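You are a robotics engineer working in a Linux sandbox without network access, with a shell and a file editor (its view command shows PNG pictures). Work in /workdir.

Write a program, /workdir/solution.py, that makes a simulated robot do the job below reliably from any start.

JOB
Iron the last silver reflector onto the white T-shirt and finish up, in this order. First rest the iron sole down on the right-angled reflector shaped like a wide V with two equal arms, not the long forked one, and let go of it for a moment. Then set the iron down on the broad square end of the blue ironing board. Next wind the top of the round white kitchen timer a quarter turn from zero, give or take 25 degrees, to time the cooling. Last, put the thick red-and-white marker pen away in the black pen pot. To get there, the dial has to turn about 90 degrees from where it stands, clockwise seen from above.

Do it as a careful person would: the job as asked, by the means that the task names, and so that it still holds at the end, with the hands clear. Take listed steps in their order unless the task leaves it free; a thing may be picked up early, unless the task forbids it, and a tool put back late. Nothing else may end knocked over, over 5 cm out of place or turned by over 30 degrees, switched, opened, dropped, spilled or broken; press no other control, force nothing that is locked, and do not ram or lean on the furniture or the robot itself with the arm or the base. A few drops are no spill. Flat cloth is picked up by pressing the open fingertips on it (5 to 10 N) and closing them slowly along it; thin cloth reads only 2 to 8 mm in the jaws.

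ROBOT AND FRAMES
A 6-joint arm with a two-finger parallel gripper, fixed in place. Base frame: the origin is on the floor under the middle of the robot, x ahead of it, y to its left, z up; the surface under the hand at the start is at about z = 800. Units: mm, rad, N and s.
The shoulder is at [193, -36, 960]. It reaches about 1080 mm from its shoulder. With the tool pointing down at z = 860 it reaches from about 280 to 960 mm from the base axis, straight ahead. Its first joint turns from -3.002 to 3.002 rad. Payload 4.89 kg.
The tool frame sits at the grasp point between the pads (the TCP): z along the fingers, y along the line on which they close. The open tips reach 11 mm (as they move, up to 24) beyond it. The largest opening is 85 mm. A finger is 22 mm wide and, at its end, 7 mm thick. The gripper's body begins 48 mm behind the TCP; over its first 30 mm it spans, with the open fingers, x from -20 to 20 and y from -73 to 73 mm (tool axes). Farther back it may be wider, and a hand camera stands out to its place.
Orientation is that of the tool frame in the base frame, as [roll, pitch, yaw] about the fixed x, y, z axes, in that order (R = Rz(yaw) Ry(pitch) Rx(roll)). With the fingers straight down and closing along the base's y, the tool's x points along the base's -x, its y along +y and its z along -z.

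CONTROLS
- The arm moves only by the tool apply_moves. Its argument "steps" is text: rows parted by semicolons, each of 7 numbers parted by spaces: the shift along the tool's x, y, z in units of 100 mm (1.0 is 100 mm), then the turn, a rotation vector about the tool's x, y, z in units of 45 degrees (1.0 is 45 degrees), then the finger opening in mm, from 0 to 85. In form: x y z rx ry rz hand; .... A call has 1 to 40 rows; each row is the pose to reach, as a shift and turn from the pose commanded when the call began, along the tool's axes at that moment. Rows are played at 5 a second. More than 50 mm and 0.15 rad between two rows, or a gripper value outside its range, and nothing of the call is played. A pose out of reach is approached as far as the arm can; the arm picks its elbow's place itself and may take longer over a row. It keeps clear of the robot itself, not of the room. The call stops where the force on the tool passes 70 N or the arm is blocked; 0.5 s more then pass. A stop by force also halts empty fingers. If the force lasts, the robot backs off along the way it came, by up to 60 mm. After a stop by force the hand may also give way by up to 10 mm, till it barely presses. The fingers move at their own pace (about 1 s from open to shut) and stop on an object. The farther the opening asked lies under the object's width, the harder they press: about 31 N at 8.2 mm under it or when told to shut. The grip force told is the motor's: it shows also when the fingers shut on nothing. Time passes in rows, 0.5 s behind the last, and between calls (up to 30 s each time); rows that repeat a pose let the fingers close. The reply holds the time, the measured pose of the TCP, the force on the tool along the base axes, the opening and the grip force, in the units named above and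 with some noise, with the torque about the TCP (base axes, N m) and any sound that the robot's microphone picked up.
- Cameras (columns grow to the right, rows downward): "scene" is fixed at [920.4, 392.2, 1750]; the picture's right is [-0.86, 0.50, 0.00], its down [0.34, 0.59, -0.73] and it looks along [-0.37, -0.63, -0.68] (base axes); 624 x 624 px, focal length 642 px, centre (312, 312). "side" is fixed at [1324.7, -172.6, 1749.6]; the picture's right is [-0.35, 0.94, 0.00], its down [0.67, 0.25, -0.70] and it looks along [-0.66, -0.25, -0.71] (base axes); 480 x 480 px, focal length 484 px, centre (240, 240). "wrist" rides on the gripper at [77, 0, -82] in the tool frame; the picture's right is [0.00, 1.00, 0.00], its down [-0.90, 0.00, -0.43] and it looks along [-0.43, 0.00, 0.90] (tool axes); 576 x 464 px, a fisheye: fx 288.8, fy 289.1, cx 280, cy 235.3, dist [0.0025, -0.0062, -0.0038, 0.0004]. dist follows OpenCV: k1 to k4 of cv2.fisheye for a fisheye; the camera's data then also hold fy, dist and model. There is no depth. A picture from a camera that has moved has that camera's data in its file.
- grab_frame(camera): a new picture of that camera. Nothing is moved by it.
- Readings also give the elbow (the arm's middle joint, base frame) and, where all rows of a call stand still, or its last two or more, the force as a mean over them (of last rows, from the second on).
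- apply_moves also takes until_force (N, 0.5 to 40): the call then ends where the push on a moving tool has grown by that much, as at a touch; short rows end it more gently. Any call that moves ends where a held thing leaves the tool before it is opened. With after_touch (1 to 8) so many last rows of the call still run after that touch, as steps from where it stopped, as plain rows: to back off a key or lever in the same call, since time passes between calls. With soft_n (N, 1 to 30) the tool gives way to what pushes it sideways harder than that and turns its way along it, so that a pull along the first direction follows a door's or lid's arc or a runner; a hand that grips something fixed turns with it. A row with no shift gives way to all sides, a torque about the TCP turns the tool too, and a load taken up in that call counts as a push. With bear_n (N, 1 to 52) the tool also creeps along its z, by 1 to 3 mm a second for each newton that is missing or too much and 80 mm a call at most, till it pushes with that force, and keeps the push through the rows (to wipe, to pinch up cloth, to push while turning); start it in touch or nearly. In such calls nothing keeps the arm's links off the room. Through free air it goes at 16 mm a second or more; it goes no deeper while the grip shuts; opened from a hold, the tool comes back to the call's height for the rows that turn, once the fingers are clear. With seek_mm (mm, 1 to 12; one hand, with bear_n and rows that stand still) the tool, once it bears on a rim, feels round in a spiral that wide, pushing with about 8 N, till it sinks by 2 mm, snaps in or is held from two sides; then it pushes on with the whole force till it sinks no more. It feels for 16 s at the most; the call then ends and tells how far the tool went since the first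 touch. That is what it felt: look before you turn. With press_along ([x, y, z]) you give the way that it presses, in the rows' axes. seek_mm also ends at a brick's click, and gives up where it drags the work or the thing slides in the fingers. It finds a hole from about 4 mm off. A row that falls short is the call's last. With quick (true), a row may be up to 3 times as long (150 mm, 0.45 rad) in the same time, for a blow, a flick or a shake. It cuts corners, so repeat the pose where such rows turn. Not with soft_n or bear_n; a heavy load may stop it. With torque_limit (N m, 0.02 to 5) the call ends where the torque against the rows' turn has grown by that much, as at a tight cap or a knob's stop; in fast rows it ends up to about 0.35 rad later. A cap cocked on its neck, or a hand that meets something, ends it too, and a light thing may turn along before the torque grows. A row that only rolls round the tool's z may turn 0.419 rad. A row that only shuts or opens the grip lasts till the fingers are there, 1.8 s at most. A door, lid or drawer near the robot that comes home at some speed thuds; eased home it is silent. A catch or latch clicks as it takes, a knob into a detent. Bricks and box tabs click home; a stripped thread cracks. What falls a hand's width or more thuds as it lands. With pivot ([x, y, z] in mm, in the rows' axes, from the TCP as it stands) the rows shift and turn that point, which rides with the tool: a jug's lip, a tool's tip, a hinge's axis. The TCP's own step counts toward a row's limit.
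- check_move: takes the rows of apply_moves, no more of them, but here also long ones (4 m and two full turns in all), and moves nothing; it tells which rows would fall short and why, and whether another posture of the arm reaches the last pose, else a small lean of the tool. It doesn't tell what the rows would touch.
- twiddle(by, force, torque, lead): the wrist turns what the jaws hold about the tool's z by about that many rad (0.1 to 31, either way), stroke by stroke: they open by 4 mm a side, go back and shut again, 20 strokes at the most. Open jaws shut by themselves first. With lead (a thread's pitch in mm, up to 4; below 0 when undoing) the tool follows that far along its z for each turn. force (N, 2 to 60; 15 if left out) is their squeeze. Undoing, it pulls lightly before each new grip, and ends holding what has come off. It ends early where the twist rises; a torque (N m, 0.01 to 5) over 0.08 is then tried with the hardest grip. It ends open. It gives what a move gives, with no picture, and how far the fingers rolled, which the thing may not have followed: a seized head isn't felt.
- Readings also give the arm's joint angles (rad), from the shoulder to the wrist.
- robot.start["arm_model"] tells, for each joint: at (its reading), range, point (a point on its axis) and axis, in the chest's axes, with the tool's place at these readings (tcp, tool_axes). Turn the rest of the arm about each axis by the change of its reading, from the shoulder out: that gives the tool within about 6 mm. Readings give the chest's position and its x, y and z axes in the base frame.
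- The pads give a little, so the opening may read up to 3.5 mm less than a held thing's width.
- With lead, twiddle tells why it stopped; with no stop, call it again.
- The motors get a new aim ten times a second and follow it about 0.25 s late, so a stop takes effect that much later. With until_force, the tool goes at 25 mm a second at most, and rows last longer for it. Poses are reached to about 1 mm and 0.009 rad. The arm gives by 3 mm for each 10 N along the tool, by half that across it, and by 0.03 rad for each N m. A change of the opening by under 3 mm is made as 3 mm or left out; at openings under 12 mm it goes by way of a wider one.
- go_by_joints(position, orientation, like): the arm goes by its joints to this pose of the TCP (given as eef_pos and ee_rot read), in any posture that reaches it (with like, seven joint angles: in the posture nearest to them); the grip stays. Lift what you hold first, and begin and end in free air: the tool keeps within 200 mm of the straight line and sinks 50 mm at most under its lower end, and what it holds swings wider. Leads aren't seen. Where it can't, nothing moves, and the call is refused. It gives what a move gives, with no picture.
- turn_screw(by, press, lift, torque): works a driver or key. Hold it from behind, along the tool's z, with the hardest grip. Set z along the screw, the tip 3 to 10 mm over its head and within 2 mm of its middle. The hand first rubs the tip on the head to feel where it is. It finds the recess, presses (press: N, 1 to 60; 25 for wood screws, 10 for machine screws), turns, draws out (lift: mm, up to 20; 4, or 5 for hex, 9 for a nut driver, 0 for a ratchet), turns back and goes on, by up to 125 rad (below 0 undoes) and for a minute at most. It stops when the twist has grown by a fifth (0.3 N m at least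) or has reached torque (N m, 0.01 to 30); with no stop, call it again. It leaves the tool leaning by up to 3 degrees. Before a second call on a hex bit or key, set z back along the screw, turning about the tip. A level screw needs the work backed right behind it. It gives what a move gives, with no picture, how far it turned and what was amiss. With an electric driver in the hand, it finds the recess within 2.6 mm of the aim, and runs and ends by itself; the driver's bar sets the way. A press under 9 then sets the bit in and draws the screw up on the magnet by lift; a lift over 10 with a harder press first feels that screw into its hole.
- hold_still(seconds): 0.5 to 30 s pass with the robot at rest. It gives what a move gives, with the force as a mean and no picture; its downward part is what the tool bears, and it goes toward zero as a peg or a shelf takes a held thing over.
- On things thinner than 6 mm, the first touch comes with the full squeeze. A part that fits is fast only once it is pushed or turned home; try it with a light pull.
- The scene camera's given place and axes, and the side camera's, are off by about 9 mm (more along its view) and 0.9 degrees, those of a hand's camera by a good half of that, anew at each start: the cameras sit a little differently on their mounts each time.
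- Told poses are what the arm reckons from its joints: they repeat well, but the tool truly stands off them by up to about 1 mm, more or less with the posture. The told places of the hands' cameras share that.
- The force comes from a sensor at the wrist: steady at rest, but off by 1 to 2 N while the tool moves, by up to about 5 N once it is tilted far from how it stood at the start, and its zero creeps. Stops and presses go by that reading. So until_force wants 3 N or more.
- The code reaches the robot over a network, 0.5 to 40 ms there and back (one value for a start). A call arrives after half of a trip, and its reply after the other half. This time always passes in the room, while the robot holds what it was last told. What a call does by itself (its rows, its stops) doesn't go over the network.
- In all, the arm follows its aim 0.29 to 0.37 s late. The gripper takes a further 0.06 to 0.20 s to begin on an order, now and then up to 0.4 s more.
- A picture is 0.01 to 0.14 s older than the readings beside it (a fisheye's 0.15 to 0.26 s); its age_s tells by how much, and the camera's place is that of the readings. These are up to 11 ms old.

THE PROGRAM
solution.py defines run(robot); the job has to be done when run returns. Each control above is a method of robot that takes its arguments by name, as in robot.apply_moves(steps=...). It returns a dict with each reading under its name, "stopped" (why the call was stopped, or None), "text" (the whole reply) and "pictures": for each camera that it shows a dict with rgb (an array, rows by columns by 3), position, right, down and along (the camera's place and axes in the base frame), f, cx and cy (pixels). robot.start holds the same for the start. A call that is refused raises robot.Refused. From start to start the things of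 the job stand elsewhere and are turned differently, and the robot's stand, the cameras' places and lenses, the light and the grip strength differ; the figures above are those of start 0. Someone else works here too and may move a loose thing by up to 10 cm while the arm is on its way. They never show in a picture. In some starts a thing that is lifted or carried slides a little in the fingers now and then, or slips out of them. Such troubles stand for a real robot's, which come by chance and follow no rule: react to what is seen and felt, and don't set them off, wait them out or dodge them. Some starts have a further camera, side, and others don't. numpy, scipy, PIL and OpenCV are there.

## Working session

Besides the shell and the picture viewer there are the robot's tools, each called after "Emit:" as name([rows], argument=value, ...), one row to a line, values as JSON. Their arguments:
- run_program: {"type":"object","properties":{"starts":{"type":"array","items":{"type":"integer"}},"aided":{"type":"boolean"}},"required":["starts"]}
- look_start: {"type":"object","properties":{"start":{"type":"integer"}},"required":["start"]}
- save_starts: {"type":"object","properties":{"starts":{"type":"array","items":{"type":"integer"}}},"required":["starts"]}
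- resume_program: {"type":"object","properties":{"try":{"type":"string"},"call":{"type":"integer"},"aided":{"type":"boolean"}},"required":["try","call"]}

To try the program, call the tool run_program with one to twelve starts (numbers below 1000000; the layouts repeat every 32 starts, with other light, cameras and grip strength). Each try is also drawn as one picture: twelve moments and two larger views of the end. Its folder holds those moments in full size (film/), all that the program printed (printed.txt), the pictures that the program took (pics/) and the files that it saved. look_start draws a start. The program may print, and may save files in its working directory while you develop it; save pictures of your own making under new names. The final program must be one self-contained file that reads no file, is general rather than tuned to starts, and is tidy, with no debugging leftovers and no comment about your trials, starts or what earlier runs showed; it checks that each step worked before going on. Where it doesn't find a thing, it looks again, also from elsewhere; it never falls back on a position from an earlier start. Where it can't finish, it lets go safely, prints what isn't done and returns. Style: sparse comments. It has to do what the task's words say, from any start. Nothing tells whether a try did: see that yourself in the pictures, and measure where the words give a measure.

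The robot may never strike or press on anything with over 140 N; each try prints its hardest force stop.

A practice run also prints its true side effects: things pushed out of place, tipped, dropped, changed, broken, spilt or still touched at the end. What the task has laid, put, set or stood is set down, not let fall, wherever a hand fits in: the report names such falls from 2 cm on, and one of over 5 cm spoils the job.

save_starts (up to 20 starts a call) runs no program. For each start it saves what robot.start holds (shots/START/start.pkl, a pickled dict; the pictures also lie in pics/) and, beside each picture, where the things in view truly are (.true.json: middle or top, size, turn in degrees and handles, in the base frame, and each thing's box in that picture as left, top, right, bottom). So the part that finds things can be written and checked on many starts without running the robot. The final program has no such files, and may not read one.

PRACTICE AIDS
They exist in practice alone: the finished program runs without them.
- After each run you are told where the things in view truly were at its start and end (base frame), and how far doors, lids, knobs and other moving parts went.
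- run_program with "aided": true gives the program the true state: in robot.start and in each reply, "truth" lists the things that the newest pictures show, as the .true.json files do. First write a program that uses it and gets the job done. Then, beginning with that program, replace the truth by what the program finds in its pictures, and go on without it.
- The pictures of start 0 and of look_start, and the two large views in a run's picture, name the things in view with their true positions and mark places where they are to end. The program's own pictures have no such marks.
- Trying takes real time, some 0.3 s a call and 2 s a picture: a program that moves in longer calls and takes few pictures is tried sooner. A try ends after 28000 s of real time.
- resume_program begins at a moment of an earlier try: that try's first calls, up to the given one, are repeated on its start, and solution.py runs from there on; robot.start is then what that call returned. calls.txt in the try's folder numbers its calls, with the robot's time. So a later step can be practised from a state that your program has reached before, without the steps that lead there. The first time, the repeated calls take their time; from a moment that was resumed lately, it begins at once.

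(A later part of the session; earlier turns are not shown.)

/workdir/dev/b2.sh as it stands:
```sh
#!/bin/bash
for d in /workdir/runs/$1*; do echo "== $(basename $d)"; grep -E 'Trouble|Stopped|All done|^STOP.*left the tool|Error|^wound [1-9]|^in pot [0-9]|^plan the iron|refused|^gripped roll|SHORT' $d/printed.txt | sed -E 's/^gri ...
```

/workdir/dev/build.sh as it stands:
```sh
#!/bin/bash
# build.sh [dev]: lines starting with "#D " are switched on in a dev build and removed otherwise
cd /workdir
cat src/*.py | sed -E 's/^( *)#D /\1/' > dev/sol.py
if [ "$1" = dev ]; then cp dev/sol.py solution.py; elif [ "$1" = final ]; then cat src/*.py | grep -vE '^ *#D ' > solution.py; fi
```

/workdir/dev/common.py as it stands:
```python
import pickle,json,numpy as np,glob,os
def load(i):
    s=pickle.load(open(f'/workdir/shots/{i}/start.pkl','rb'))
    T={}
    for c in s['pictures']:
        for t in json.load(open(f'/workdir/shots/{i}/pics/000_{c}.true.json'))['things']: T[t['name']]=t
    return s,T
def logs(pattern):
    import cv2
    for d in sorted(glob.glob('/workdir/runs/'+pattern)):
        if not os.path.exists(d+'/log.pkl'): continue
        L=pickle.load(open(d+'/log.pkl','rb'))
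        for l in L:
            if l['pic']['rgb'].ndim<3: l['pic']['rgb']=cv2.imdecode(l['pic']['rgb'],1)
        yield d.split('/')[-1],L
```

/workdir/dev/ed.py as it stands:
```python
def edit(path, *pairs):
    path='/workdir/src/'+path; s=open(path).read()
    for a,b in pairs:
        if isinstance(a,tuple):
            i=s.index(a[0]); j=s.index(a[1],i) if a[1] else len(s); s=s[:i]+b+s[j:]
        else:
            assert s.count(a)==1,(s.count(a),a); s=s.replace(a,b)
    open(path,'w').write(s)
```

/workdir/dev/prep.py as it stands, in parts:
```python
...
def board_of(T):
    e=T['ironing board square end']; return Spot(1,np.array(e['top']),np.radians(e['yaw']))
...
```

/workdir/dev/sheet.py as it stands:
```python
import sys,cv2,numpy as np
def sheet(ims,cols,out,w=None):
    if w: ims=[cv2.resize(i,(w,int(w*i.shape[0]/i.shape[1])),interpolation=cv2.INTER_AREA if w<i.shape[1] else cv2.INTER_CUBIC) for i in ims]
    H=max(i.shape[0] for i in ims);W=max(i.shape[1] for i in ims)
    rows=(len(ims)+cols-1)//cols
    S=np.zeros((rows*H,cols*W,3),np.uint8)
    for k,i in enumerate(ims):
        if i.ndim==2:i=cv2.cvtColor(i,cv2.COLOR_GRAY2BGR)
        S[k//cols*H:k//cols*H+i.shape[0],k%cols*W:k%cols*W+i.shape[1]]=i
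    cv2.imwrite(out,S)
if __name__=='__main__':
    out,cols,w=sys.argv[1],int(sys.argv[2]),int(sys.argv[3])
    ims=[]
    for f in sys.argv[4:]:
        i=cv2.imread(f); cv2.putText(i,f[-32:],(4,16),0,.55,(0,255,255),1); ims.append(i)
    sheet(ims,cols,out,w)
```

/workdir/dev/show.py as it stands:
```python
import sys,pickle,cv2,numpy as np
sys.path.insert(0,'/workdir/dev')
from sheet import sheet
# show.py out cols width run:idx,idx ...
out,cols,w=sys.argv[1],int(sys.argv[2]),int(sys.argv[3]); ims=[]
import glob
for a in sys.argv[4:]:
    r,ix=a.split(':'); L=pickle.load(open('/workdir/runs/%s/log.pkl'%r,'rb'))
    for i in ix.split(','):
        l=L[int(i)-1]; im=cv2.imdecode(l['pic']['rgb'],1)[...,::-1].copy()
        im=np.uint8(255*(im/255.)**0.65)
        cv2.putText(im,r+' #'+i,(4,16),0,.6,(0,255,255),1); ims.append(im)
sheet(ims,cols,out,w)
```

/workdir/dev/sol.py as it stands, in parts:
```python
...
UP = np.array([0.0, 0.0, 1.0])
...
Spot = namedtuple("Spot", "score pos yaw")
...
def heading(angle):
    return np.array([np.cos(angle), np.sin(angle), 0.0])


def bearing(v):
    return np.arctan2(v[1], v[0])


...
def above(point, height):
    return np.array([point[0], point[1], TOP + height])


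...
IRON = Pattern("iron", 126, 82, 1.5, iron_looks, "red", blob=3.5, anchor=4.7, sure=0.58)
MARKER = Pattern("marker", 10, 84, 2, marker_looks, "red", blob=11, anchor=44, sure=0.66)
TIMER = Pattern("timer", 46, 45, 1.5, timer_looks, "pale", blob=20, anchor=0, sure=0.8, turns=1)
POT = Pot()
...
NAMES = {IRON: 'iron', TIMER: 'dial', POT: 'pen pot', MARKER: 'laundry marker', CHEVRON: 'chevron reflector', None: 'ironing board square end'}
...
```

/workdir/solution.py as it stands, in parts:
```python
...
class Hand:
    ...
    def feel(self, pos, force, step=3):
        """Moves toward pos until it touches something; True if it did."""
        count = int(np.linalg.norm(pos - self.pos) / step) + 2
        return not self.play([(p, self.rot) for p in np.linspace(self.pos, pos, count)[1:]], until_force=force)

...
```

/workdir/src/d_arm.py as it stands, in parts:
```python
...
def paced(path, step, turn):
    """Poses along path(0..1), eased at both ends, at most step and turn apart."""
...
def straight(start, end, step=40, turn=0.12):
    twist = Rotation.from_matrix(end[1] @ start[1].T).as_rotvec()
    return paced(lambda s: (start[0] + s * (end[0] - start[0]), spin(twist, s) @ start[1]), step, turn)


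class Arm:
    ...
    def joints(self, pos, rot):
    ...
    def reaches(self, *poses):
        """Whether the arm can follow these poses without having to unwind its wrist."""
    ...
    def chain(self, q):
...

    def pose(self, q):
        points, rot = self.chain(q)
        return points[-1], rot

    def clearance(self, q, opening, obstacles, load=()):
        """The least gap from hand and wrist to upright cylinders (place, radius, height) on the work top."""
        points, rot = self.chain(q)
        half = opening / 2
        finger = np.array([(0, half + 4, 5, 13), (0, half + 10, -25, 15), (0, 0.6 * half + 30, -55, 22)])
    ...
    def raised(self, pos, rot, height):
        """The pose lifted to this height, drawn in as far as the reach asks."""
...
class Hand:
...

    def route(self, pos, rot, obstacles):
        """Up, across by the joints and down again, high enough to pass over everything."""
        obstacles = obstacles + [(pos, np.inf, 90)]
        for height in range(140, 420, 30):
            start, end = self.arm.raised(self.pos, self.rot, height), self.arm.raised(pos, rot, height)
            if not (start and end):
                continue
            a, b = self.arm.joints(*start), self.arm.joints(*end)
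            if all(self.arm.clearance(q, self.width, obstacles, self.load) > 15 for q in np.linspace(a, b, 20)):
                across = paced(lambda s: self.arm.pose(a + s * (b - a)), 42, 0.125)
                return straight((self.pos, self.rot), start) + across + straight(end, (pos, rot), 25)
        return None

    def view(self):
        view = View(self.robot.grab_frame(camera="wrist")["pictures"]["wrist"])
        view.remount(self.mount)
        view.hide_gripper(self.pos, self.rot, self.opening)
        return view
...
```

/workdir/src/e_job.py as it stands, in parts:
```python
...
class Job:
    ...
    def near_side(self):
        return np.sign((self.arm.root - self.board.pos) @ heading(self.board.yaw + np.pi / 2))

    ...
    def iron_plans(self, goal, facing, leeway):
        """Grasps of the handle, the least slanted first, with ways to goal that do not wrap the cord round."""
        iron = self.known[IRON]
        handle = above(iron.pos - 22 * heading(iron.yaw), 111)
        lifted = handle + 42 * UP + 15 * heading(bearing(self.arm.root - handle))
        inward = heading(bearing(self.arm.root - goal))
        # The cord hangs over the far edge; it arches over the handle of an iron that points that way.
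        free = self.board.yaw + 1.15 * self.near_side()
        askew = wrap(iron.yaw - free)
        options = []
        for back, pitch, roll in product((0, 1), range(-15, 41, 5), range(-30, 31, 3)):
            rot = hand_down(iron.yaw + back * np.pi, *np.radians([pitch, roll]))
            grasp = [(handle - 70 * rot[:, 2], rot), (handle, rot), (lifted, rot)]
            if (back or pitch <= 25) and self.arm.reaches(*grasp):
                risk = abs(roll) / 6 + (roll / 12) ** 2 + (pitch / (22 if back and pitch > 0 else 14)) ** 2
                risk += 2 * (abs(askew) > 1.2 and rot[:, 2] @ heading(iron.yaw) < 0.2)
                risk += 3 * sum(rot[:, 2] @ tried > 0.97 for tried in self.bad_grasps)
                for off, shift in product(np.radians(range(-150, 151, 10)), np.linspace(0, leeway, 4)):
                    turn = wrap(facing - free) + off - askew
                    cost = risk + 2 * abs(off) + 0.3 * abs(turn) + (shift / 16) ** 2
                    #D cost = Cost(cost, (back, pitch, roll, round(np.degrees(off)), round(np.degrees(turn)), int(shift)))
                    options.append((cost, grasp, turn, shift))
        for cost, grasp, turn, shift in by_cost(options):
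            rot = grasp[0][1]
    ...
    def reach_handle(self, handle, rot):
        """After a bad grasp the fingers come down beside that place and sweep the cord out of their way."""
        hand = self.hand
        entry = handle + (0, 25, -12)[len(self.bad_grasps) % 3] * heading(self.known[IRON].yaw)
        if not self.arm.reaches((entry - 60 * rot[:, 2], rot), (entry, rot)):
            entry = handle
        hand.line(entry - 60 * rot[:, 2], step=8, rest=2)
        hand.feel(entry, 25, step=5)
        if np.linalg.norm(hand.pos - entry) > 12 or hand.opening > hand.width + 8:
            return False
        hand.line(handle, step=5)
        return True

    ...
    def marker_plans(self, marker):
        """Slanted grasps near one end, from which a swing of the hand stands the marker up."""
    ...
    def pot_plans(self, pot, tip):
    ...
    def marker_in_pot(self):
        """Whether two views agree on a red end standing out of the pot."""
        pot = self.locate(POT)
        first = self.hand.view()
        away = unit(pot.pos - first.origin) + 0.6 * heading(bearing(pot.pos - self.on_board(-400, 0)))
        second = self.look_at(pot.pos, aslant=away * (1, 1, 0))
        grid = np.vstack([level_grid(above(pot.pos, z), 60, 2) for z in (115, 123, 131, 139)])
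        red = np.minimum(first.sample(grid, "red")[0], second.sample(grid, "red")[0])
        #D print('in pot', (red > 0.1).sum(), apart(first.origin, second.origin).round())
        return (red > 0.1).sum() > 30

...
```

View /tmp/a.png

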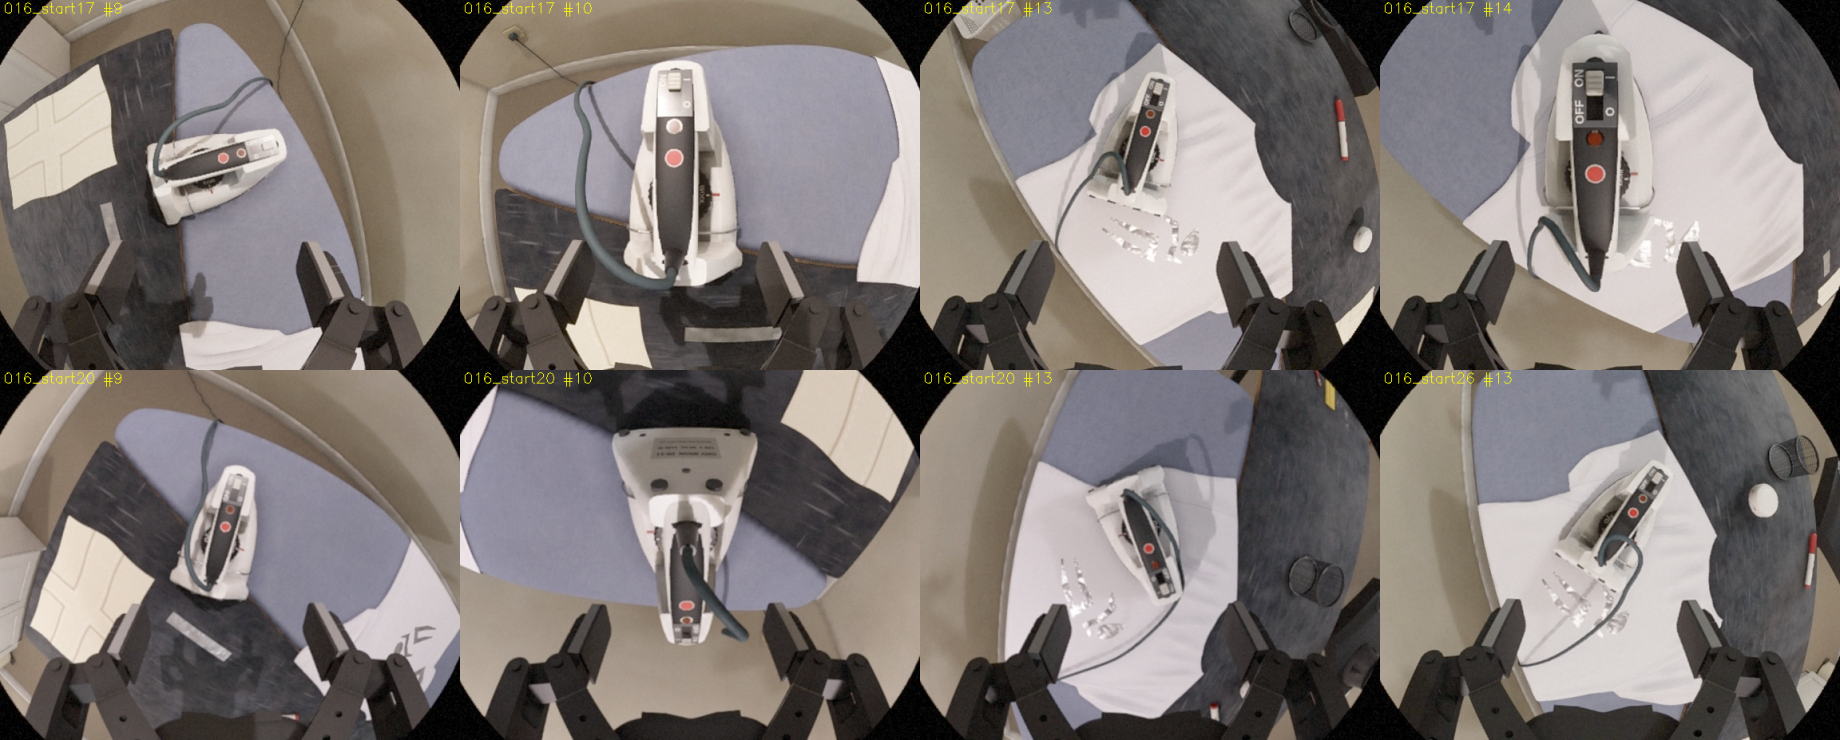

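```bash
cd /workdir/dev && cat > /tmp/e.py <<'E'
import sys; sys.path.insert(0,'/workdir/dev')
from ed import edit
edit('e_job.py',
("1.3 * self.near_side()","1.15 * self.near_side()"),
('''        if hand.feel(entry, 28, step=5) or hand.opening > hand.width + 8:
''','''        hand.feel(entry, 25, step=5)
        if np.linalg.norm(hand.pos - entry) > 12 or hand.opening > hand.width + 8:
'''))
E
python /tmp/e.py && ./build.sh dev && grep -n "tried.append(side)" ../solution.py && python -m py_compile ../solution.py
```

```text
853:            tried.append(side)
```

Emit:
run_program(starts=[16,20,22,23,24,25,27,28], aided=true)

```text
start 16: the program ran to its end; ended at 256 s after 130 calls; force stops 0; side effects: none; picture: runs/017_start16/film.png
truly, at the start (base frame, mm): iron middle [796.0, 468.0, 873.0], turned -104.0 degrees; chevron reflector middle [765.0, -30.0, 803.0], its own corners [[739.0, 8.0, 804.0], [739.0, -68.0, 805.0], [801.0, -30.0, 802.0], [801.0, -30.0, 802.0]], 100% lying open; ironing board square end top [820.0, -270.0, 800.0], turned -90.0 degrees; dial middle [271.0, 295.0, 848.0], turned to 0.0 degrees (shut 0.0, open 355.0); laundry marker middle [334.0, 458.0, 809.0], turned -92.0 degrees; pen pot middle [384.0, 30.0, 849.0], turned -49.0 degrees; iron power slider middle [783.0, 413.0, 928.0], slid to 13.0 (shut 0.0, open 13.0); kitchen timer middle [271.0, 295.0, 817.0], turned 145.0 degrees; drop-shaped reflector middle [779.0, 159.0, 802.0], its own corners [[773.0, 175.0, 802.0], [757.0, 139.0, 802.0], [793.0, 150.0, 802.0], [800.0, 181.0, 802.0]], 100% lying open; wavy reflector middle [806.0, 140.0, 802.0], its own corners [[812.0, 186.0, 802.0], [795.0, 85.0, 802.0], [800.0, 87.0, 802.0], [836.0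, 164.0, 802.0]], 100% lying open
truly, at the end (base frame, mm): iron middle [800.0, -271.0, 872.0], turned 161.0 degrees; chevron reflector middle [765.0, -30.0, 802.0], its own corners [[739.0, 8.0, 804.0], [739.0, -68.0, 802.0], [801.0, -30.0, 802.0], [801.0, -30.0, 802.0]], 100% lying open; ironing board square end top [820.0, -270.0, 800.0], turned -90.0 degrees; dial middle [272.0, 294.0, 848.0], turned to 91.7 degrees (shut 0.0, open 355.0); laundry marker middle [382.0, 34.0, 872.0], turned 105.0 degrees; pen pot middle [384.0, 30.0, 849.0], turned -49.0 degrees; kitchen timer middle [272.0, 294.0, 817.0], turned 143.0 degrees; drop-shaped reflector middle [779.0, 159.0, 802.0], its own corners [[773.0, 175.0, 802.0], [757.0, 139.0, 802.0], [793.0, 150.0, 802.0], [800.0, 181.0, 802.0]], 100% lying open; wavy reflector middle [806.0, 140.0, 802.0], its own corners [[812.0, 186.0, 802.0], [795.0, 85.0, 802.0], [800.0, 87.0, 802.0], [836.0, 164.0, 802.0]], 100% lying open
truly, parts that move: dial turns from 0 (shut) to 355 (open) degrees: 0 at the start, 0 to 99.2 on the way, 91.7 at the end; iron power slider slides from 0 (shut) to 13 (open) mm: 13 at the start, 13 to 13 on the way, 13 at the end; iron heat dial turns from 0 (shut) to 270 (open) degrees: 200 at the start, 200 to 200 on the way, 200 at the end

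start 20: the program ran to its end; ended at 278 s after 136 calls; force stops 0; side effects: none; picture: runs/017_start20/film.png
truly, at the start (base frame, mm): iron middle [993.0, -160.0, 872.0], turned -25.0 degrees; chevron reflector middle [485.0, -668.0, 803.0], its own corners [[492.0, -623.0, 804.0], [439.0, -676.0, 805.0], [510.0, -694.0, 802.0], [510.0, -694.0, 802.0]], 100% lying open; ironing board square end top [354.0, -877.0, 800.0], turned -135.0 degrees; dial middle [431.0, -277.0, 848.0], turned to 0.0 degrees (shut 0.0, open 355.0); laundry marker middle [547.0, -193.0, 809.0], turned 75.0 degrees; pen pot middle [233.0, -445.0, 849.0], turned 66.0 degrees
truly, at the end (base frame, mm): iron middle [336.0, -866.0, 872.0], turned 109.0 degrees; chevron reflector middle [485.0, -668.0, 802.0], its own corners [[492.0, -623.0, 804.0], [439.0, -676.0, 802.0], [510.0, -694.0, 802.0], [510.0, -694.0, 802.0]], 100% lying open; ironing board square end top [354.0, -877.0, 800.0], turned -135.0 degrees; dial middle [430.0, -278.0, 848.0], turned to 92.2 degrees (shut 0.0, open 355.0); laundry marker middle [237.0, -446.0, 872.0], turned 8.0 degrees; pen pot middle [233.0, -445.0, 849.0], turned 66.0 degrees; kitchen timer middle [430.0, -278.0, 817.0], turned 119.0 degrees; iron power slider middle [318.0, -812.0, 927.0], slid to 13.0 (shut 0.0, open 13.0); drop-shaped reflector middle [628.0, -544.0, 802.0], its own corners [[636.0, -529.0, 802.0], [598.0, -543.0, 802.0], [632.0, -561.0, 802.0], [658.0, -543.0, 802.0]], 100% lying open; wavy reflector middle [633.0, -577.0, 802.0], its own corners [[671.0, -548.0, 802.0], [587.0, -608.0, 802.0], [592.0, -610.0, 802.0], [672.0, -581.0, 802.0]], 100% lying open
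truly, parts that move: dial turns from 0 (shut) to 355 (open) degrees: 0 at the start, 0 to 99.7 on the way, 92.2 at the end; iron heat dial turns from 0 (shut) to 270 (open) degrees: 200 at the start, 200 to 200 on the way, 200 at the end; iron power slider slides from 0 (shut) to 13 (open) mm: 13 at the start, 13 to 13 on the way, 13 at the end

start 22: the program ran to its end; ended at 289 s after 173 calls; force stops 0; side effects: none; picture: runs/017_start22/film.png
truly, at the start (base frame, mm): iron middle [943.0, -409.0, 873.0], turned -170.0 degrees; chevron reflector middle [555.0, -598.0, 803.0], its own corners [[563.0, -552.0, 804.0], [510.0, -605.0, 804.0], [581.0, -623.0, 802.0], [581.0, -623.0, 802.0]], 100% lying open; ironing board square end top [424.0, -806.0, 800.0], turned -135.0 degrees; dial middle [320.0, -168.0, 848.0], turned to 0.0 degrees (shut 0.0, open 355.0); laundry marker middle [549.0, 47.0, 809.0], turned 92.0 degrees; pen pot middle [227.0, -341.0, 849.0], turned -88.0 degrees
truly, at the end (base frame, mm): iron middle [415.0, -798.0, 872.0], turned 115.0 degrees; chevron reflector middle [555.0, -596.0, 802.0], its own corners [[563.0, -551.0, 804.0], [509.0, -604.0, 802.0], [580.0, -622.0, 802.0], [580.0, -622.0, 802.0]], 100% lying open; ironing board square end top [424.0, -806.0, 800.0], turned -135.0 degrees; dial middle [318.0, -166.0, 848.0], turned to 91.2 degrees (shut 0.0, open 355.0); laundry marker middle [227.0, -345.0, 872.0], turned -179.0 degrees; pen pot middle [227.0, -341.0, 849.0], turned -88.0 degrees; kitchen timer middle [318.0, -166.0, 817.0], turned 51.0 degrees
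truly, parts that move: dial turns from 0 (shut) to 355 (open) degrees: 0 at the start, 0 to 100.9 on the way, 91.2 at the end; iron power slider slides from 0 (shut) to 13 (open) mm: 13 at the start, 13 to 13 on the way, 13 at the end; iron heat dial turns from 0 (shut) to 270 (open) degrees: 200 at the start, 200 to 200 on the way, 200 at the end

start 23: the program ran to its end; ended at 258 s after 128 calls; force stops 0; side effects: none; picture: runs/017_start23/film.png
truly, at the start (base frame, mm): iron middle [844.0, 637.0, 872.0], turned -161.0 degrees; chevron reflector middle [765.0, -30.0, 803.0], its own corners [[739.0, 8.0, 804.0], [739.0, -68.0, 805.0], [801.0, -30.0, 802.0], [801.0, -30.0, 802.0]], 100% lying open; ironing board square end top [820.0, -270.0, 800.0], turned -90.0 degrees; dial middle [373.0, 236.0, 848.0], turned to 0.0 degrees (shut 0.0, open 355.0); laundry marker middle [422.0, 379.0, 809.0], turned -154.0 degrees; pen pot middle [452.0, -293.0, 849.0], turned -37.0 degrees; drop-shaped reflector middle [779.0, 159.0, 802.0], its own corners [[773.0, 175.0, 802.0], [757.0, 139.0, 802.0], [793.0, 150.0, 802.0], [800.0, 181.0, 802.0]], 100% lying open; wavy reflector middle [806.0, 140.0, 802.0], its own corners [[812.0, 186.0, 802.0], [795.0, 85.0, 802.0], [800.0, 87.0, 802.0], [836.0, 164.0, 802.0]], 100% lying open; kitchen timer middle [373.0, 236.0, 817.0], turned 154.0 degrees
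truly, at the end (base frame, mm): iron middle [803.0, -277.0, 872.0], turned 160.0 degrees; chevron reflector middle [765.0, -30.0, 802.0], its own corners [[738.0, 8.0, 803.0], [739.0, -68.0, 803.0], [801.0, -30.0, 802.0], [801.0, -30.0, 802.0]], 100% lying open; ironing board square end top [820.0, -270.0, 800.0], turned -90.0 degrees; dial middle [374.0, 234.0, 848.0], turned to 93.6 degrees (shut 0.0, open 355.0); laundry marker middle [454.0, -295.0, 872.0], turned -131.0 degrees; pen pot middle [452.0, -293.0, 849.0], turned -37.0 degrees; iron power slider middle [750.0, -257.0, 927.0], slid to 13.0 (shut 0.0, open 13.0); iron heat dial middle [823.0, -284.0, 868.0], turned to 200.0 degrees (shut 0.0, open 270.0)
truly, parts that move: dial turns from 0 (shut) to 355 (open) degrees: 0 at the start, 0 to 100.3 on the way, 93.6 at the end; iron power slider slides from 0 (shut) to 13 (open) mm: 13 at the start, 13 to 13 on the way, 13 at the end; iron heat dial turns from 0 (shut) to 270 (open) degrees: 200 at the start, 200 to 200 on the way, 200 at the end

start 24: the program ran to its end; ended at 233 s after 122 calls; force stops 0; side effects: none; picture: runs/017_start24/film.png
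truly, at the start (base frame, mm): iron middle [974.0, -98.0, 872.0], turned -136.0 degrees; chevron reflector middle [520.0, -633.0, 803.0], its own corners [[528.0, -587.0, 804.0], [475.0, -641.0, 805.0], [546.0, -659.0, 802.0], [546.0, -659.0, 802.0]], 100% lying open; ironing board square end top [389.0, -841.0, 800.0], turned -135.0 degrees; dial middle [341.0, -328.0, 848.0], turned to 0.0 degrees (shut 0.0, open 355.0); laundry marker middle [636.0, 31.0, 809.0], turned 150.0 degrees; pen pot middle [202.0, -278.0, 849.0], turned 123.0 degrees; kitchen timer middle [341.0, -328.0, 817.0], turned 170.0 degrees
truly, at the end (base frame, mm): iron middle [376.0, -831.0, 872.0], turned 111.0 degrees; chevron reflector middle [520.0, -633.0, 802.0], its own corners [[528.0, -587.0, 803.0], [474.0, -641.0, 802.0], [546.0, -658.0, 802.0], [546.0, -658.0, 802.0]], 100% lying open; ironing board square end top [389.0, -841.0, 800.0], turned -135.0 degrees; dial middle [340.0, -329.0, 848.0], turned to 89.3 degrees (shut 0.0, open 355.0); laundry marker middle [203.0, -280.0, 872.0], turned 141.0 degrees; pen pot middle [202.0, -278.0, 849.0], turned 123.0 degrees; kitchen timer middle [340.0, -329.0, 817.0], turned 168.0 degrees
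truly, parts that move: dial turns from 0 (shut) to 355 (open) degrees: 0 at the start, 0 to 96.2 on the way, 89.3 at the end; iron power slider slides from 0 (shut) to 13 (open) mm: 13 at the start, 13 to 13 on the way, 13 at the end; iron heat dial turns from 0 (shut) to 270 (open) degrees: 200 at the start, 200 to 200 on the way, 200 at the end

start 25: the program ran to its end; ended at 253 s after 128 calls; force stops 0; side effects: none; picture: runs/017_start25/film.png
truly, at the start (base frame, mm): iron middle [935.0, -210.0, 873.0], turned -149.0 degrees; chevron reflector middle [591.0, -633.0, 803.0], its own corners [[599.0, -587.0, 804.0], [545.0, -641.0, 805.0], [616.0, -659.0, 802.0], [616.0, -659.0, 802.0]], 100% lying open; ironing board square end top [460.0, -841.0, 800.0], turned -135.0 degrees; dial middle [394.0, -419.0, 848.0], turned to 0.0 degrees (shut 0.0, open 355.0); laundry marker middle [772.0, 47.0, 809.0], turned -82.0 degrees; pen pot middle [285.0, -390.0, 849.0], turned 34.0 degrees; iron power slider middle [886.0, -239.0, 928.0], slid to 13.0 (shut 0.0, open 13.0); kitchen timer middle [394.0, -419.0, 817.0], turned 28.0 degrees
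truly, at the end (base frame, mm): iron middle [457.0, -832.0, 872.0], turned 116.0 degrees; chevron reflector middle [591.0, -633.0, 802.0], its own corners [[598.0, -588.0, 804.0], [545.0, -641.0, 802.0], [616.0, -659.0, 802.0], [616.0, -659.0, 802.0]], 100% lying open; ironing board square end top [460.0, -841.0, 800.0], turned -135.0 degrees; dial middle [397.0, -422.0, 848.0], turned to 92.0 degrees (shut 0.0, open 355.0); laundry marker middle [282.0, -388.0, 872.0], turned 177.0 degrees; pen pot middle [285.0, -390.0, 849.0], turned 34.0 degrees; kitchen timer middle [397.0, -422.0, 817.0], turned 28.0 degrees; iron power slider middle [432.0, -781.0, 927.0], slid to 13.0 (shut 0.0, open 13.0)
truly, parts that move: dial turns from 0 (shut) to 355 (open) degrees: 0 at the start, 0 to 99.8 on the way, 92 at the end; iron power slider slides from 0 (shut) to 13 (open) mm: 13 at the start, 13 to 13 on the way, 13 at the end; iron heat dial turns from 0 (shut) to 270 (open) degrees: 200 at the start, 200 to 200 on the way, 200 at the end

start 27: the program ran to its end; ended at 261 s after 132 calls; force stops 0; side effects: none; picture: runs/017_start27/film.png
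truly, at the start (base frame, mm): iron middle [872.0, 578.0, 872.0], turned -82.0 degrees; chevron reflector middle [765.0, -30.0, 803.0], its own corners [[739.0, 8.0, 804.0], [739.0, -68.0, 805.0], [801.0, -30.0, 802.0], [801.0, -30.0, 802.0]], 100% lying open; ironing board square end top [820.0, -270.0, 800.0], turned -90.0 degrees; dial middle [483.0, 362.0, 848.0], turned to 0.0 degrees (shut 0.0, open 355.0); laundry marker middle [376.0, 170.0, 809.0], turned 129.0 degrees; pen pot middle [417.0, -341.0, 849.0], turned -27.0 degrees; kitchen timer middle [483.0, 362.0, 817.0], turned 128.0 degrees
truly, at the end (base frame, mm): iron middle [799.0, -272.0, 872.0], turned 161.0 degrees; chevron reflector middle [765.0, -30.0, 802.0], its own corners [[738.0, 8.0, 804.0], [737.0, -67.0, 802.0], [801.0, -31.0, 802.0], [801.0, -31.0, 802.0]], 100% lying open; ironing board square end top [820.0, -270.0, 800.0], turned -90.0 degrees; dial middle [481.0, 360.0, 848.0], turned to 83.9 degrees (shut 0.0, open 355.0); laundry marker middle [417.0, -343.0, 872.0], turned -138.0 degrees; pen pot middle [417.0, -341.0, 849.0], turned -27.0 degrees; pencil middle [470.0, -630.0, 804.0], turned -81.0 degrees; iron heat dial middle [819.0, -279.0, 868.0], turned to 200.0 degrees (shut 0.0, open 270.0); ruler middle [410.0, -650.0, 801.0], turned -94.0 degrees
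truly, parts that move: dial turns from 0 (shut) to 355 (open) degrees: 0 at the start, 0 to 91 on the way, 83.9 at the end; iron power slider slides from 0 (shut) to 13 (open) mm: 13 at the start, 13 to 13 on the way, 13 at the end; iron heat dial turns from 0 (shut) to 270 (open) degrees: 200 at the start, 200 to 200 on the way, 200 at the end; linen spray bottle trigger turns from 0 (shut) to 20 (open) degrees: -0 at the start, -0 to -0 on the way, -0 at the end

start 28: the program ran to its end; ended at 258 s after 132 calls; force stops 0; side effects: none; picture: runs/017_start28/film.png
truly, at the start (base frame, mm): iron middle [879.0, -264.0, 872.0], turned -107.0 degrees; chevron reflector middle [485.0, -668.0, 803.0], its own corners [[492.0, -623.0, 804.0], [439.0, -676.0, 805.0], [510.0, -694.0, 802.0], [510.0, -694.0, 802.0]], 100% lying open; ironing board square end top [354.0, -877.0, 800.0], turned -135.0 degrees; dial middle [257.0, -197.0, 848.0], turned to 0.0 degrees (shut 0.0, open 355.0); laundry marker middle [448.0, -194.0, 809.0], turned 178.0 degrees; pen pot middle [122.0, -530.0, 849.0], turned -37.0 degrees; kitchen timer middle [257.0, -197.0, 817.0], turned 83.0 degrees
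truly, at the end (base frame, mm): iron middle [339.0, -867.0, 872.0], turned 109.0 degrees; chevron reflector middle [485.0, -668.0, 802.0], its own corners [[492.0, -623.0, 804.0], [439.0, -676.0, 802.0], [510.0, -694.0, 802.0], [510.0, -694.0, 802.0]], 100% lying open; ironing board square end top [354.0, -877.0, 800.0], turned -135.0 degrees; dial middle [257.0, -197.0, 848.0], turned to 91.4 degrees (shut 0.0, open 355.0); laundry marker middle [121.0, -531.0, 872.0], turned -132.0 degrees; pen pot middle [122.0, -530.0, 849.0], turned -37.0 degrees; iron power slider middle [320.0, -813.0, 927.0], slid to 13.0 (shut 0.0, open 13.0); iron heat dial middle [346.0, -887.0, 868.0], turned to 200.0 degrees (shut 0.0, open 270.0)
truly, parts that move: dial turns from 0 (shut) to 355 (open) degrees: 0 at the start, 0 to 98.5 on the way, 91.4 at the end; iron power slider slides from 0 (shut) to 13 (open) mm: 13 at the start, 13 to 13 on the way, 13 at the end; iron heat dial turns from 0 (shut) to 270 (open) degrees: 200 at the start, 200 to 200 on the way, 200 at the end
```

```bash
cd /workdir && dev/b2.sh 017
```

```text
== 017_start16
plan the iron 0.2 (1, 5, 0, 0, -34, 0)
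   grip 61.4 F [-2.24 -0.25  0.38] open 32.5 33.7 
plan the iron 0.3 (0, 0, 0, 0, -63, 0)
   grip 102.3 F [-0.58  0.11  0.88] open 32.5 34.4 
wound 96.7 True True
in pot 171 153.0
All done.
== 017_start20
plan the iron 2.0 (0, 15, 0, 0, -158, 0)
   grip 75.6 F [-1.09  3.85 12.47] open 34.9 26.6 
Trouble: the fingers missed the iron's handle or caught its cord.
plan the iron 5.0 (0, 15, 0, 0, -158, 0)
   grip 93.8 F [ 4.49 -1.36  1.41] open 32.8 28.5 
plan the iron 0.6 (1, 10, 0, 0, -71, 0)
   grip 142.8 F [ 0.05  0.04 -0.04] open 32.3 27.9 
wound 99.8 True True
in pot 341 110.0
All done.
== 017_start22
plan the iron 1.9 (1, 25, -3, 0, -11, 0)
   grip 58.3 F [-1.66  1.95 -0.3 ] open 32.8 29.8 
SLIP 60.7 [ 952.4 -399.1  953.7]
SHORT of [ 953. -399.  953.] t 60.7 [ 952.4 -399.1  953.7] F [-0.93  0.53 -1.48] T [-0.09, -0.2, -0.03] open 0
Trouble: a move was cut short.
plan the iron 1.4 (1, 25, 0, 0, -12, 0)
   grip 76.8 F [-1.91  1.86 -0.31] open 32.8 29.6 
plan the iron 0.4 (1, 5, 0, 0, -63, 0)
   grip 109.2 F [-0.28  1.27  0.14] open 32.5 29.9 
SLIP 113.3 [ 515.7 -671.9  953.2]
SHORT of [ 423. -816.  953.] t 113.3 [ 515.7 -671.9  953.2] F [-0.2  0.5 -0.9] T [-0.11, -0.04, -0.01] open 0.
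Trouble: a move was cut short.
plan the iron 0.4 (1, 5, 0, 0, -60, 0)
   grip 129.8 F [-0.42  1.41  0.68] open 32.5 29.6 
wound 100.0 True True
SLIP 229.5 [ 539.6  -18.5 1083.7]
SHORT of [ 242. -340. 1050.] t 229.5 [ 539.6  -18.5 1083.7] F [-2.1  0.5  0.9] T [-0.2, -0.25, -0.19] open 0.0
Trouble: a move was cut short.
in pot 0 155.0
in pot 59 131.0
All done.
== 017_start23
plan the iron 5.2 (1, 35, 0, -70, -47, 0)
   grip 70.5 F [1.4  2.67 0.83] open 32.8 36.7 
plan the iron 0.0 (0, 0, 0, 0, 7, 0)
   grip 111.1 F [0.21 0.69 0.68] open 32.4 36.6 
wound 99.2 True True
SLIP 245.5 [ 459.  -281.8  989.7]
Trouble: the marker slipped out.
in pot 193 154.0
All done.
== 017_start24
plan the iron 0.7 (1, 15, 0, 0, -46, 0)
   grip 62.8 F [-0.63 -0.28  0.01] open 32.3 41.4 
plan the iron 0.6 (1, 10, 0, 0, -66, 0)
   grip 98.8 F [-0.72 -0.14 -0.03] open 32.3 41.7 
wound 97.3 True True
in pot 226 114.0
All done.
== 017_start25
plan the iron 0.4 (1, 10, 0, 0, -33, 0)
   grip 61.3 F [-0.77  1.25  0.23] open 32.6 28.6 
plan the iron 0.8 (1, 15, 0, 0, -62, 0)
   grip 95.4 F [0.09 1.12 0.05] open 32.6 28.8 
wound 99.8 True True
in pot 344 122.0
All done.
== 017_start27
plan the iron 8.2 (1, 30, -15, 0, -55, 0)
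   grip 62.5 F [-1.4  -0.05 -1.81] open 34.3 42.8 
plan the iron 0.3 (0, 0, 0, 0, -63, 0)
   grip 105.4 F [ 1.24 -1.16  0.41] open 32.3 42.4 
wound 93.1 True True
in pot 191 127.0
All done.
== 017_start28
plan the iron 1.5 (0, 15, 0, 0, -76, 0)
   grip 66.9 F [1.2 1.  6.1] open 46.0 4.6 stopped in row 13: the force on the tool changed by as much as was 
Trouble: the fingers missed the iron's handle or caught its cord.
plan the iron 2.4 (0, 0, 0, 0, -77, 0)
   grip 86.4 F [-0.29 -1.36  0.88] open 32.4 23.8 
plan the iron 0.6 (1, 10, 0, 0, -69, 0)
   grip 128.7 F [-0.17  1.6   0.11] open 32.4 23.6 
wound 97.0 True True
in pot 197 133.0
All done.
```

```bash
cd /workdir && grep -A5 "^plan the iron" runs/017_start28/printed.txt | head -12 | cut -c1-420; sed -n '/inspect laundry/,$p' runs/017_start22/printed.txt | cut -c1-150 | head -40; cd dev; python show.py /tmp/a.png 4 460 017_start28:9,10 017_start22:-1,0
```

```text
plan the iron 1.5 (0, 15, 0, 0, -76, 0)
#10 confirm iron 0.89 [ 880. -263.] -107 err [0.9 0.8] 0
STOP t 66.9 [ 892.3 -237.4  928.3] F [1.2 1.  6.1] T [0.06, -0.15, 0.06] open 46.0 4.6 stopped in row 13: the force on the tool changed by as much as was asked; the commanded pose now lies on the row's line, as far along as the tool got
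gripped roll 0.00 t 66.9 [ 892.3 -237.4  928.3] F [1.2 1.  6.1] T [0.06, -0.15, 0.06] open 46.0 4.6 stopped in row 13: the force on the tool changed by as much as was asked; the commanded pose now lies on the row's line, as far along as the tool got
      true iron [881.0, -263.0, 872.0] -105.0 0 [800.0, 945.0]
Trouble: the fingers missed the iron's handle or caught its cord.
--
plan the iron 2.4 (0, 0, 0, 0, -77, 0)
#13 confirm iron 0.91 [ 882. -262.] -105 err [0.5 1.4] -0
at handle t 84.7 [ 886.7 -240.6  910. ] F [ 0.  -2.  -0.3] T [0.12, -0.01, -0.05] open 46.4 0.6 
gripped roll 0.00 t 86.4 [ 887.3 -240.1  910.6] F [-0.29 -1.36  0.88] T [0.27, 0.24, -0.04] open 32.4 23.8 
lifted t 88.8 [ 873.2 -237.6  952.6] F [  0.4   -0.94 -11.57] T [0.11, 0.01, -0.03] open 32.4 23.8 
#31 inspect laundry marker 0.91 [549.  47.] 91 err [0.3 0.1] -1
plan the marker 0.2 (45, 49, array([-0.6 ,  0.42,  2.03,  1.92,  0.96,  0.77]))
#32 confirm laundry marker 0.91 [550.  48.] 91 err [0.7 1.1] -1
STOP t 223.3 [551.2  -4.6 823.8] F [-1.7 -0.5  2.1] T [-0.19, -0.22, -0.14] open 39.6 0.1 stopped in row 17: the force on the tool changed by as much 
gripped t 225.9 [551.2  -4.6 825.2] F [-1.6  -0.19  0.96] T [-0.14, -0.19, -0.15] open 16.8 30.3 
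lifted t 227.3 [551.2  -4.5 865.2] F [-2.3 -0.6  0.9] T [-0.13, -0.27, -0.24] open 16.8 29.7 
plan the pen pot 1.4 (0, 97, array([-1.  ,  0.13,  2.19,  2.03,  2.31,  1.99]))
STOP t 229.5 [ 539.6  -18.5 1083.7] F [-2.1  0.5  0.9] T [-0.2, -0.25, -0.19] open 0.0 24.0 stopped in row 9: the held thing left the tool; the comman
SHORT of [ 242. -340. 1050.] t 229.5 [ 539.6  -18.5 1083.7] F [-2.1  0.5  0.9] T [-0.2, -0.25, -0.19] open 0.0 24.0 stopped in row 9: the held thing l
Trouble: a move was cut short.
#33 inspect pen pot 0.43 [ 229. -342.] 0 err [ 1.8 -1.2] 0
in pot 0 155.0
#36 inspect laundry marker 0.92 [557. -66.] 100 err [ 0.4 -2. ] -0
plan the marker 0.2 (45, 49, array([-0.71,  0.56,  1.75,  1.65,  1.11,  0.52]))
#37 confirm laundry marker 0.93 [557. -64.] 100 err [-0.   0.3] -0
STOP t 256.4 [ 566.4 -116.1  823.6] F [-1.9 -0.2  2.2] T [-0.19, -0.28, -0.18] open 40.0 0.3 stopped in row 17: the force on the tool changed by as mu
gripped t 259.0 [ 566.3 -115.9  824.9] F [-1.71  0.    1.57] T [-0.17, -0.3, -0.2] open 16.8 29.8 
lifted t 260.4 [ 565.6 -115.6  864.9] F [-2.3  0.   0.8] T [-0.18, -0.29, -0.23] open 16.8 29.9 
plan the pen pot 1.5 (0, 97, array([-1.  ,  0.13,  2.19,  2.02,  2.31,  2.  ]))
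at pot t 267.5 [ 243.6 -338.2 1051.8] F [-0.95  1.2   1.2 ] T [-0.09, -0.29, 0.14] open 16.8 29.3 
#38 confirm pen pot 0.40 [ 227. -344.] 0 err [ 0.3 -2.7] 0
      true laundry marker [227.0, -344.0, 997.0] -169.0 91 [930.0, 1065.0]
STOP t 276.6 [ 243.5 -338.8  926.2] F [-0.3  1.1  2.2] T [-0.08, -0.25, 0.12] open 16.8 29.4 stopped in row 19: the force on the tool changed by as mu
at pot t 276.6 [ 243.5 -338.8  926.2] F [-0.3  1.1  2.2] T [-0.08, -0.25, 0.12] open 16.8 29.4 stopped in row 19: the force on the tool changed by as 
#39 confirm pen pot 0.37 [ 235. -341.] 0 err [7.8 0.3] 0
      true laundry marker [227.0, -344.0, 872.0] -168.0 91 [804.0, 939.0]
#40 inspect pen pot 0.37 [ 229. -344.] 0 err [ 1.8 -2.7] 0
in pot 59 131.0
All done.
                                                                                                                                                      
```

View /tmp/a.png

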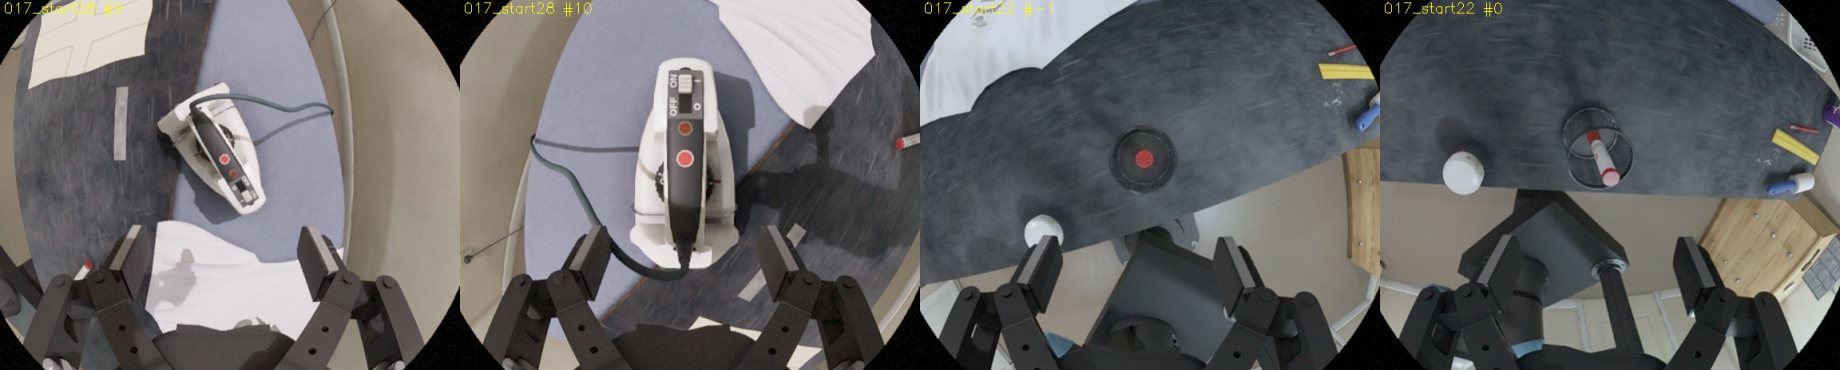

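```bash
cd /workdir/dev && cat > /tmp/e.py <<'E'
import sys; sys.path.insert(0,'/workdir/dev')
from ed import edit
edit('e_job.py',
("abs(askew) > 1.2 ","abs(askew) > 1.85 "),
("np.linalg.norm(hand.pos - entry) > 12","np.linalg.norm(hand.pos - entry) > 16"),
("hand.feel(entry, 25, step=5)","hand.feel(entry, 30, step=5)"),
("        return (red > 0.1).sum() > 30","        return (red > 0.1).sum() > 15"))
edit('d_arm.py',
(("    def route(","    def view("),'''    def route(self, pos, rot, obstacles):
        """Up, across and down again, no higher than needed to pass over everything. A load goes straight if it can."""
        arm, obstacles = self.arm, obstacles + [(pos, np.inf, 90)]
        for cross, height in product([straight, arm.swing] if self.load else [arm.swing], range(140, 420, 30)):
            start, end = arm.raised(self.pos, self.rot, height), arm.raised(pos, rot, height)
            if not (start and end):
                continue
            across = cross(start, end, 25 if self.load else 42)
            gaps = (arm.clearance(arm.joints(*pose), self.width, obstacles, self.load) for pose in [start] + across)
            if arm.reaches(start, *across) and all(gap > 15 for gap in gaps):
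                return straight((self.pos, self.rot), start) + across + straight(end, (pos, rot), 25)
        return None

'''),
('''    def pose(self, q):
        points, rot = self.chain(q)
        return points[-1], rot
''','''    def pose(self, q):
        points, rot = self.chain(q)
        return points[-1], rot

    def swing(self, start, end, step):
        a, b = self.joints(*start), self.joints(*end)
        return paced(lambda s: self.pose(a + s * (b - a)), step, 0.125)
'''))
E
python /tmp/e.py && ./build.sh dev && cat > plan5.py <<'E'
from prep import *
import time
class R:
    Refused=Exception
    def __init__(s,st): s.start=st
for i in range(32):
    st,T=load(i)
    j=Job(R(st)); j.board=board_of(T); h=j.hand
    for th in (TIMER,POT,MARKER): t=T[NAMES[th]]; j.known[th]=Spot(1,above(t['centre'],th.height),np.radians(t.get('yaw',0)))
    j.known[IRON]=Spot(1,j.board.pos,0); m=j.known[MARKER]
    pos,rot=j.marker_plans(m)[0].poses[1]
    tip=(m.pos+67.5*heading(bearing(rot[:,0]))-pos)@rot
    j.held,j.marker_grasp,h.load,h.width=MARKER,(pos,rot),[(*tip,10)],0
    h.pos,h.rot=pos+40*UP,rot; h.q=j.arm.joints(h.pos,rot); t0=time.time()
    for k,p in enumerate(j.pot_plans(j.known[POT],tip)):
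        r=h.route(*p.poses[0],j.obstacles())
        if r: break
    mid=np.array([a+b@tip*.4 for a,b in r]); y=(mid-j.board.pos)@heading(j.board.yaw+np.pi/2)*j.near_side()
    Q=np.array([j.arm.joints(*x) for x in r])
    print(i,k,len(r),'zmax',round(mid[:,2].max()-800),'y',y[[0,-1]].round(),round(y.max()),'dq %.2f'%np.abs(np.diff(Q,axis=0)).max(),'%.1fs'%(time.time()-t0))
E
python plan5.py | paste - -
```

```text
0 0 34 zmax 202 y [347. 418.] 418 dq 0.07 0.0s	1 0 31 zmax 202 y [474. 503.] 503 dq 0.08 0.0s
2 0 49 zmax 202 y [438. 482.] 482 dq 0.07 0.1s	3 0 27 zmax 202 y [337. 312.] 337 dq 0.10 0.0s
4 0 42 zmax 202 y [499. 440.] 499 dq 0.08 0.0s	5 0 41 zmax 202 y [483. 399.] 483 dq 0.13 0.0s
6 0 46 zmax 202 y [496. 273.] 496 dq 0.08 0.0s	7 0 30 zmax 202 y [394. 305.] 394 dq 0.08 0.0s
8 0 41 zmax 202 y [529. 451.] 529 dq 0.07 0.0s	9 0 24 zmax 224 y [320. 336.] 336 dq 0.11 0.0s
10 0 42 zmax 202 y [465. 392.] 465 dq 0.07 0.0s	11 0 33 zmax 202 y [505. 367.] 505 dq 0.08 0.0s
12 0 30 zmax 202 y [446. 425.] 446 dq 0.08 0.0s	13 0 48 zmax 224 y [404. 528.] 528 dq 0.08 0.1s
14 0 43 zmax 202 y [391. 509.] 509 dq 0.07 0.0s	15 0 34 zmax 202 y [327. 515.] 515 dq 0.08 0.0s
16 0 32 zmax 224 y [486. 434.] 486 dq 0.15 0.0s	17 0 24 zmax 224 y [465. 517.] 517 dq 0.22 0.0s
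18 0 54 zmax 254 y [372. 443.] 443 dq 0.08 0.1s	19 0 33 zmax 202 y [494. 455.] 496 dq 0.09 0.0s
20 0 30 zmax 224 y [349. 389.] 389 dq 0.10 0.0s	21 0 41 zmax 202 y [380. 540.] 540 dq 0.13 0.0s
22 0 29 zmax 202 y [511. 464.] 511 dq 0.09 0.0s	23 0 40 zmax 202 y [394. 364.] 399 dq 0.07 0.0s
24 0 37 zmax 202 y [438. 522.] 522 dq 0.10 0.0s	25 0 36 zmax 202 y [404. 438.] 438 dq 0.06 0.0s
26 0 24 zmax 224 y [539. 464.] 539 dq 0.17 0.0s	27 0 30 zmax 202 y [441. 399.] 441 dq 0.10 0.0s
28 0 34 zmax 202 y [413. 407.] 430 dq 0.07 0.0s	29 0 43 zmax 202 y [406. 504.] 504 dq 0.15 0.0s
30 0 30 zmax 202 y [423. 469.] 469 dq 0.08 0.0s	31 0 48 zmax 202 y [514. 503.] 529 dq 0.08 0.0s
```

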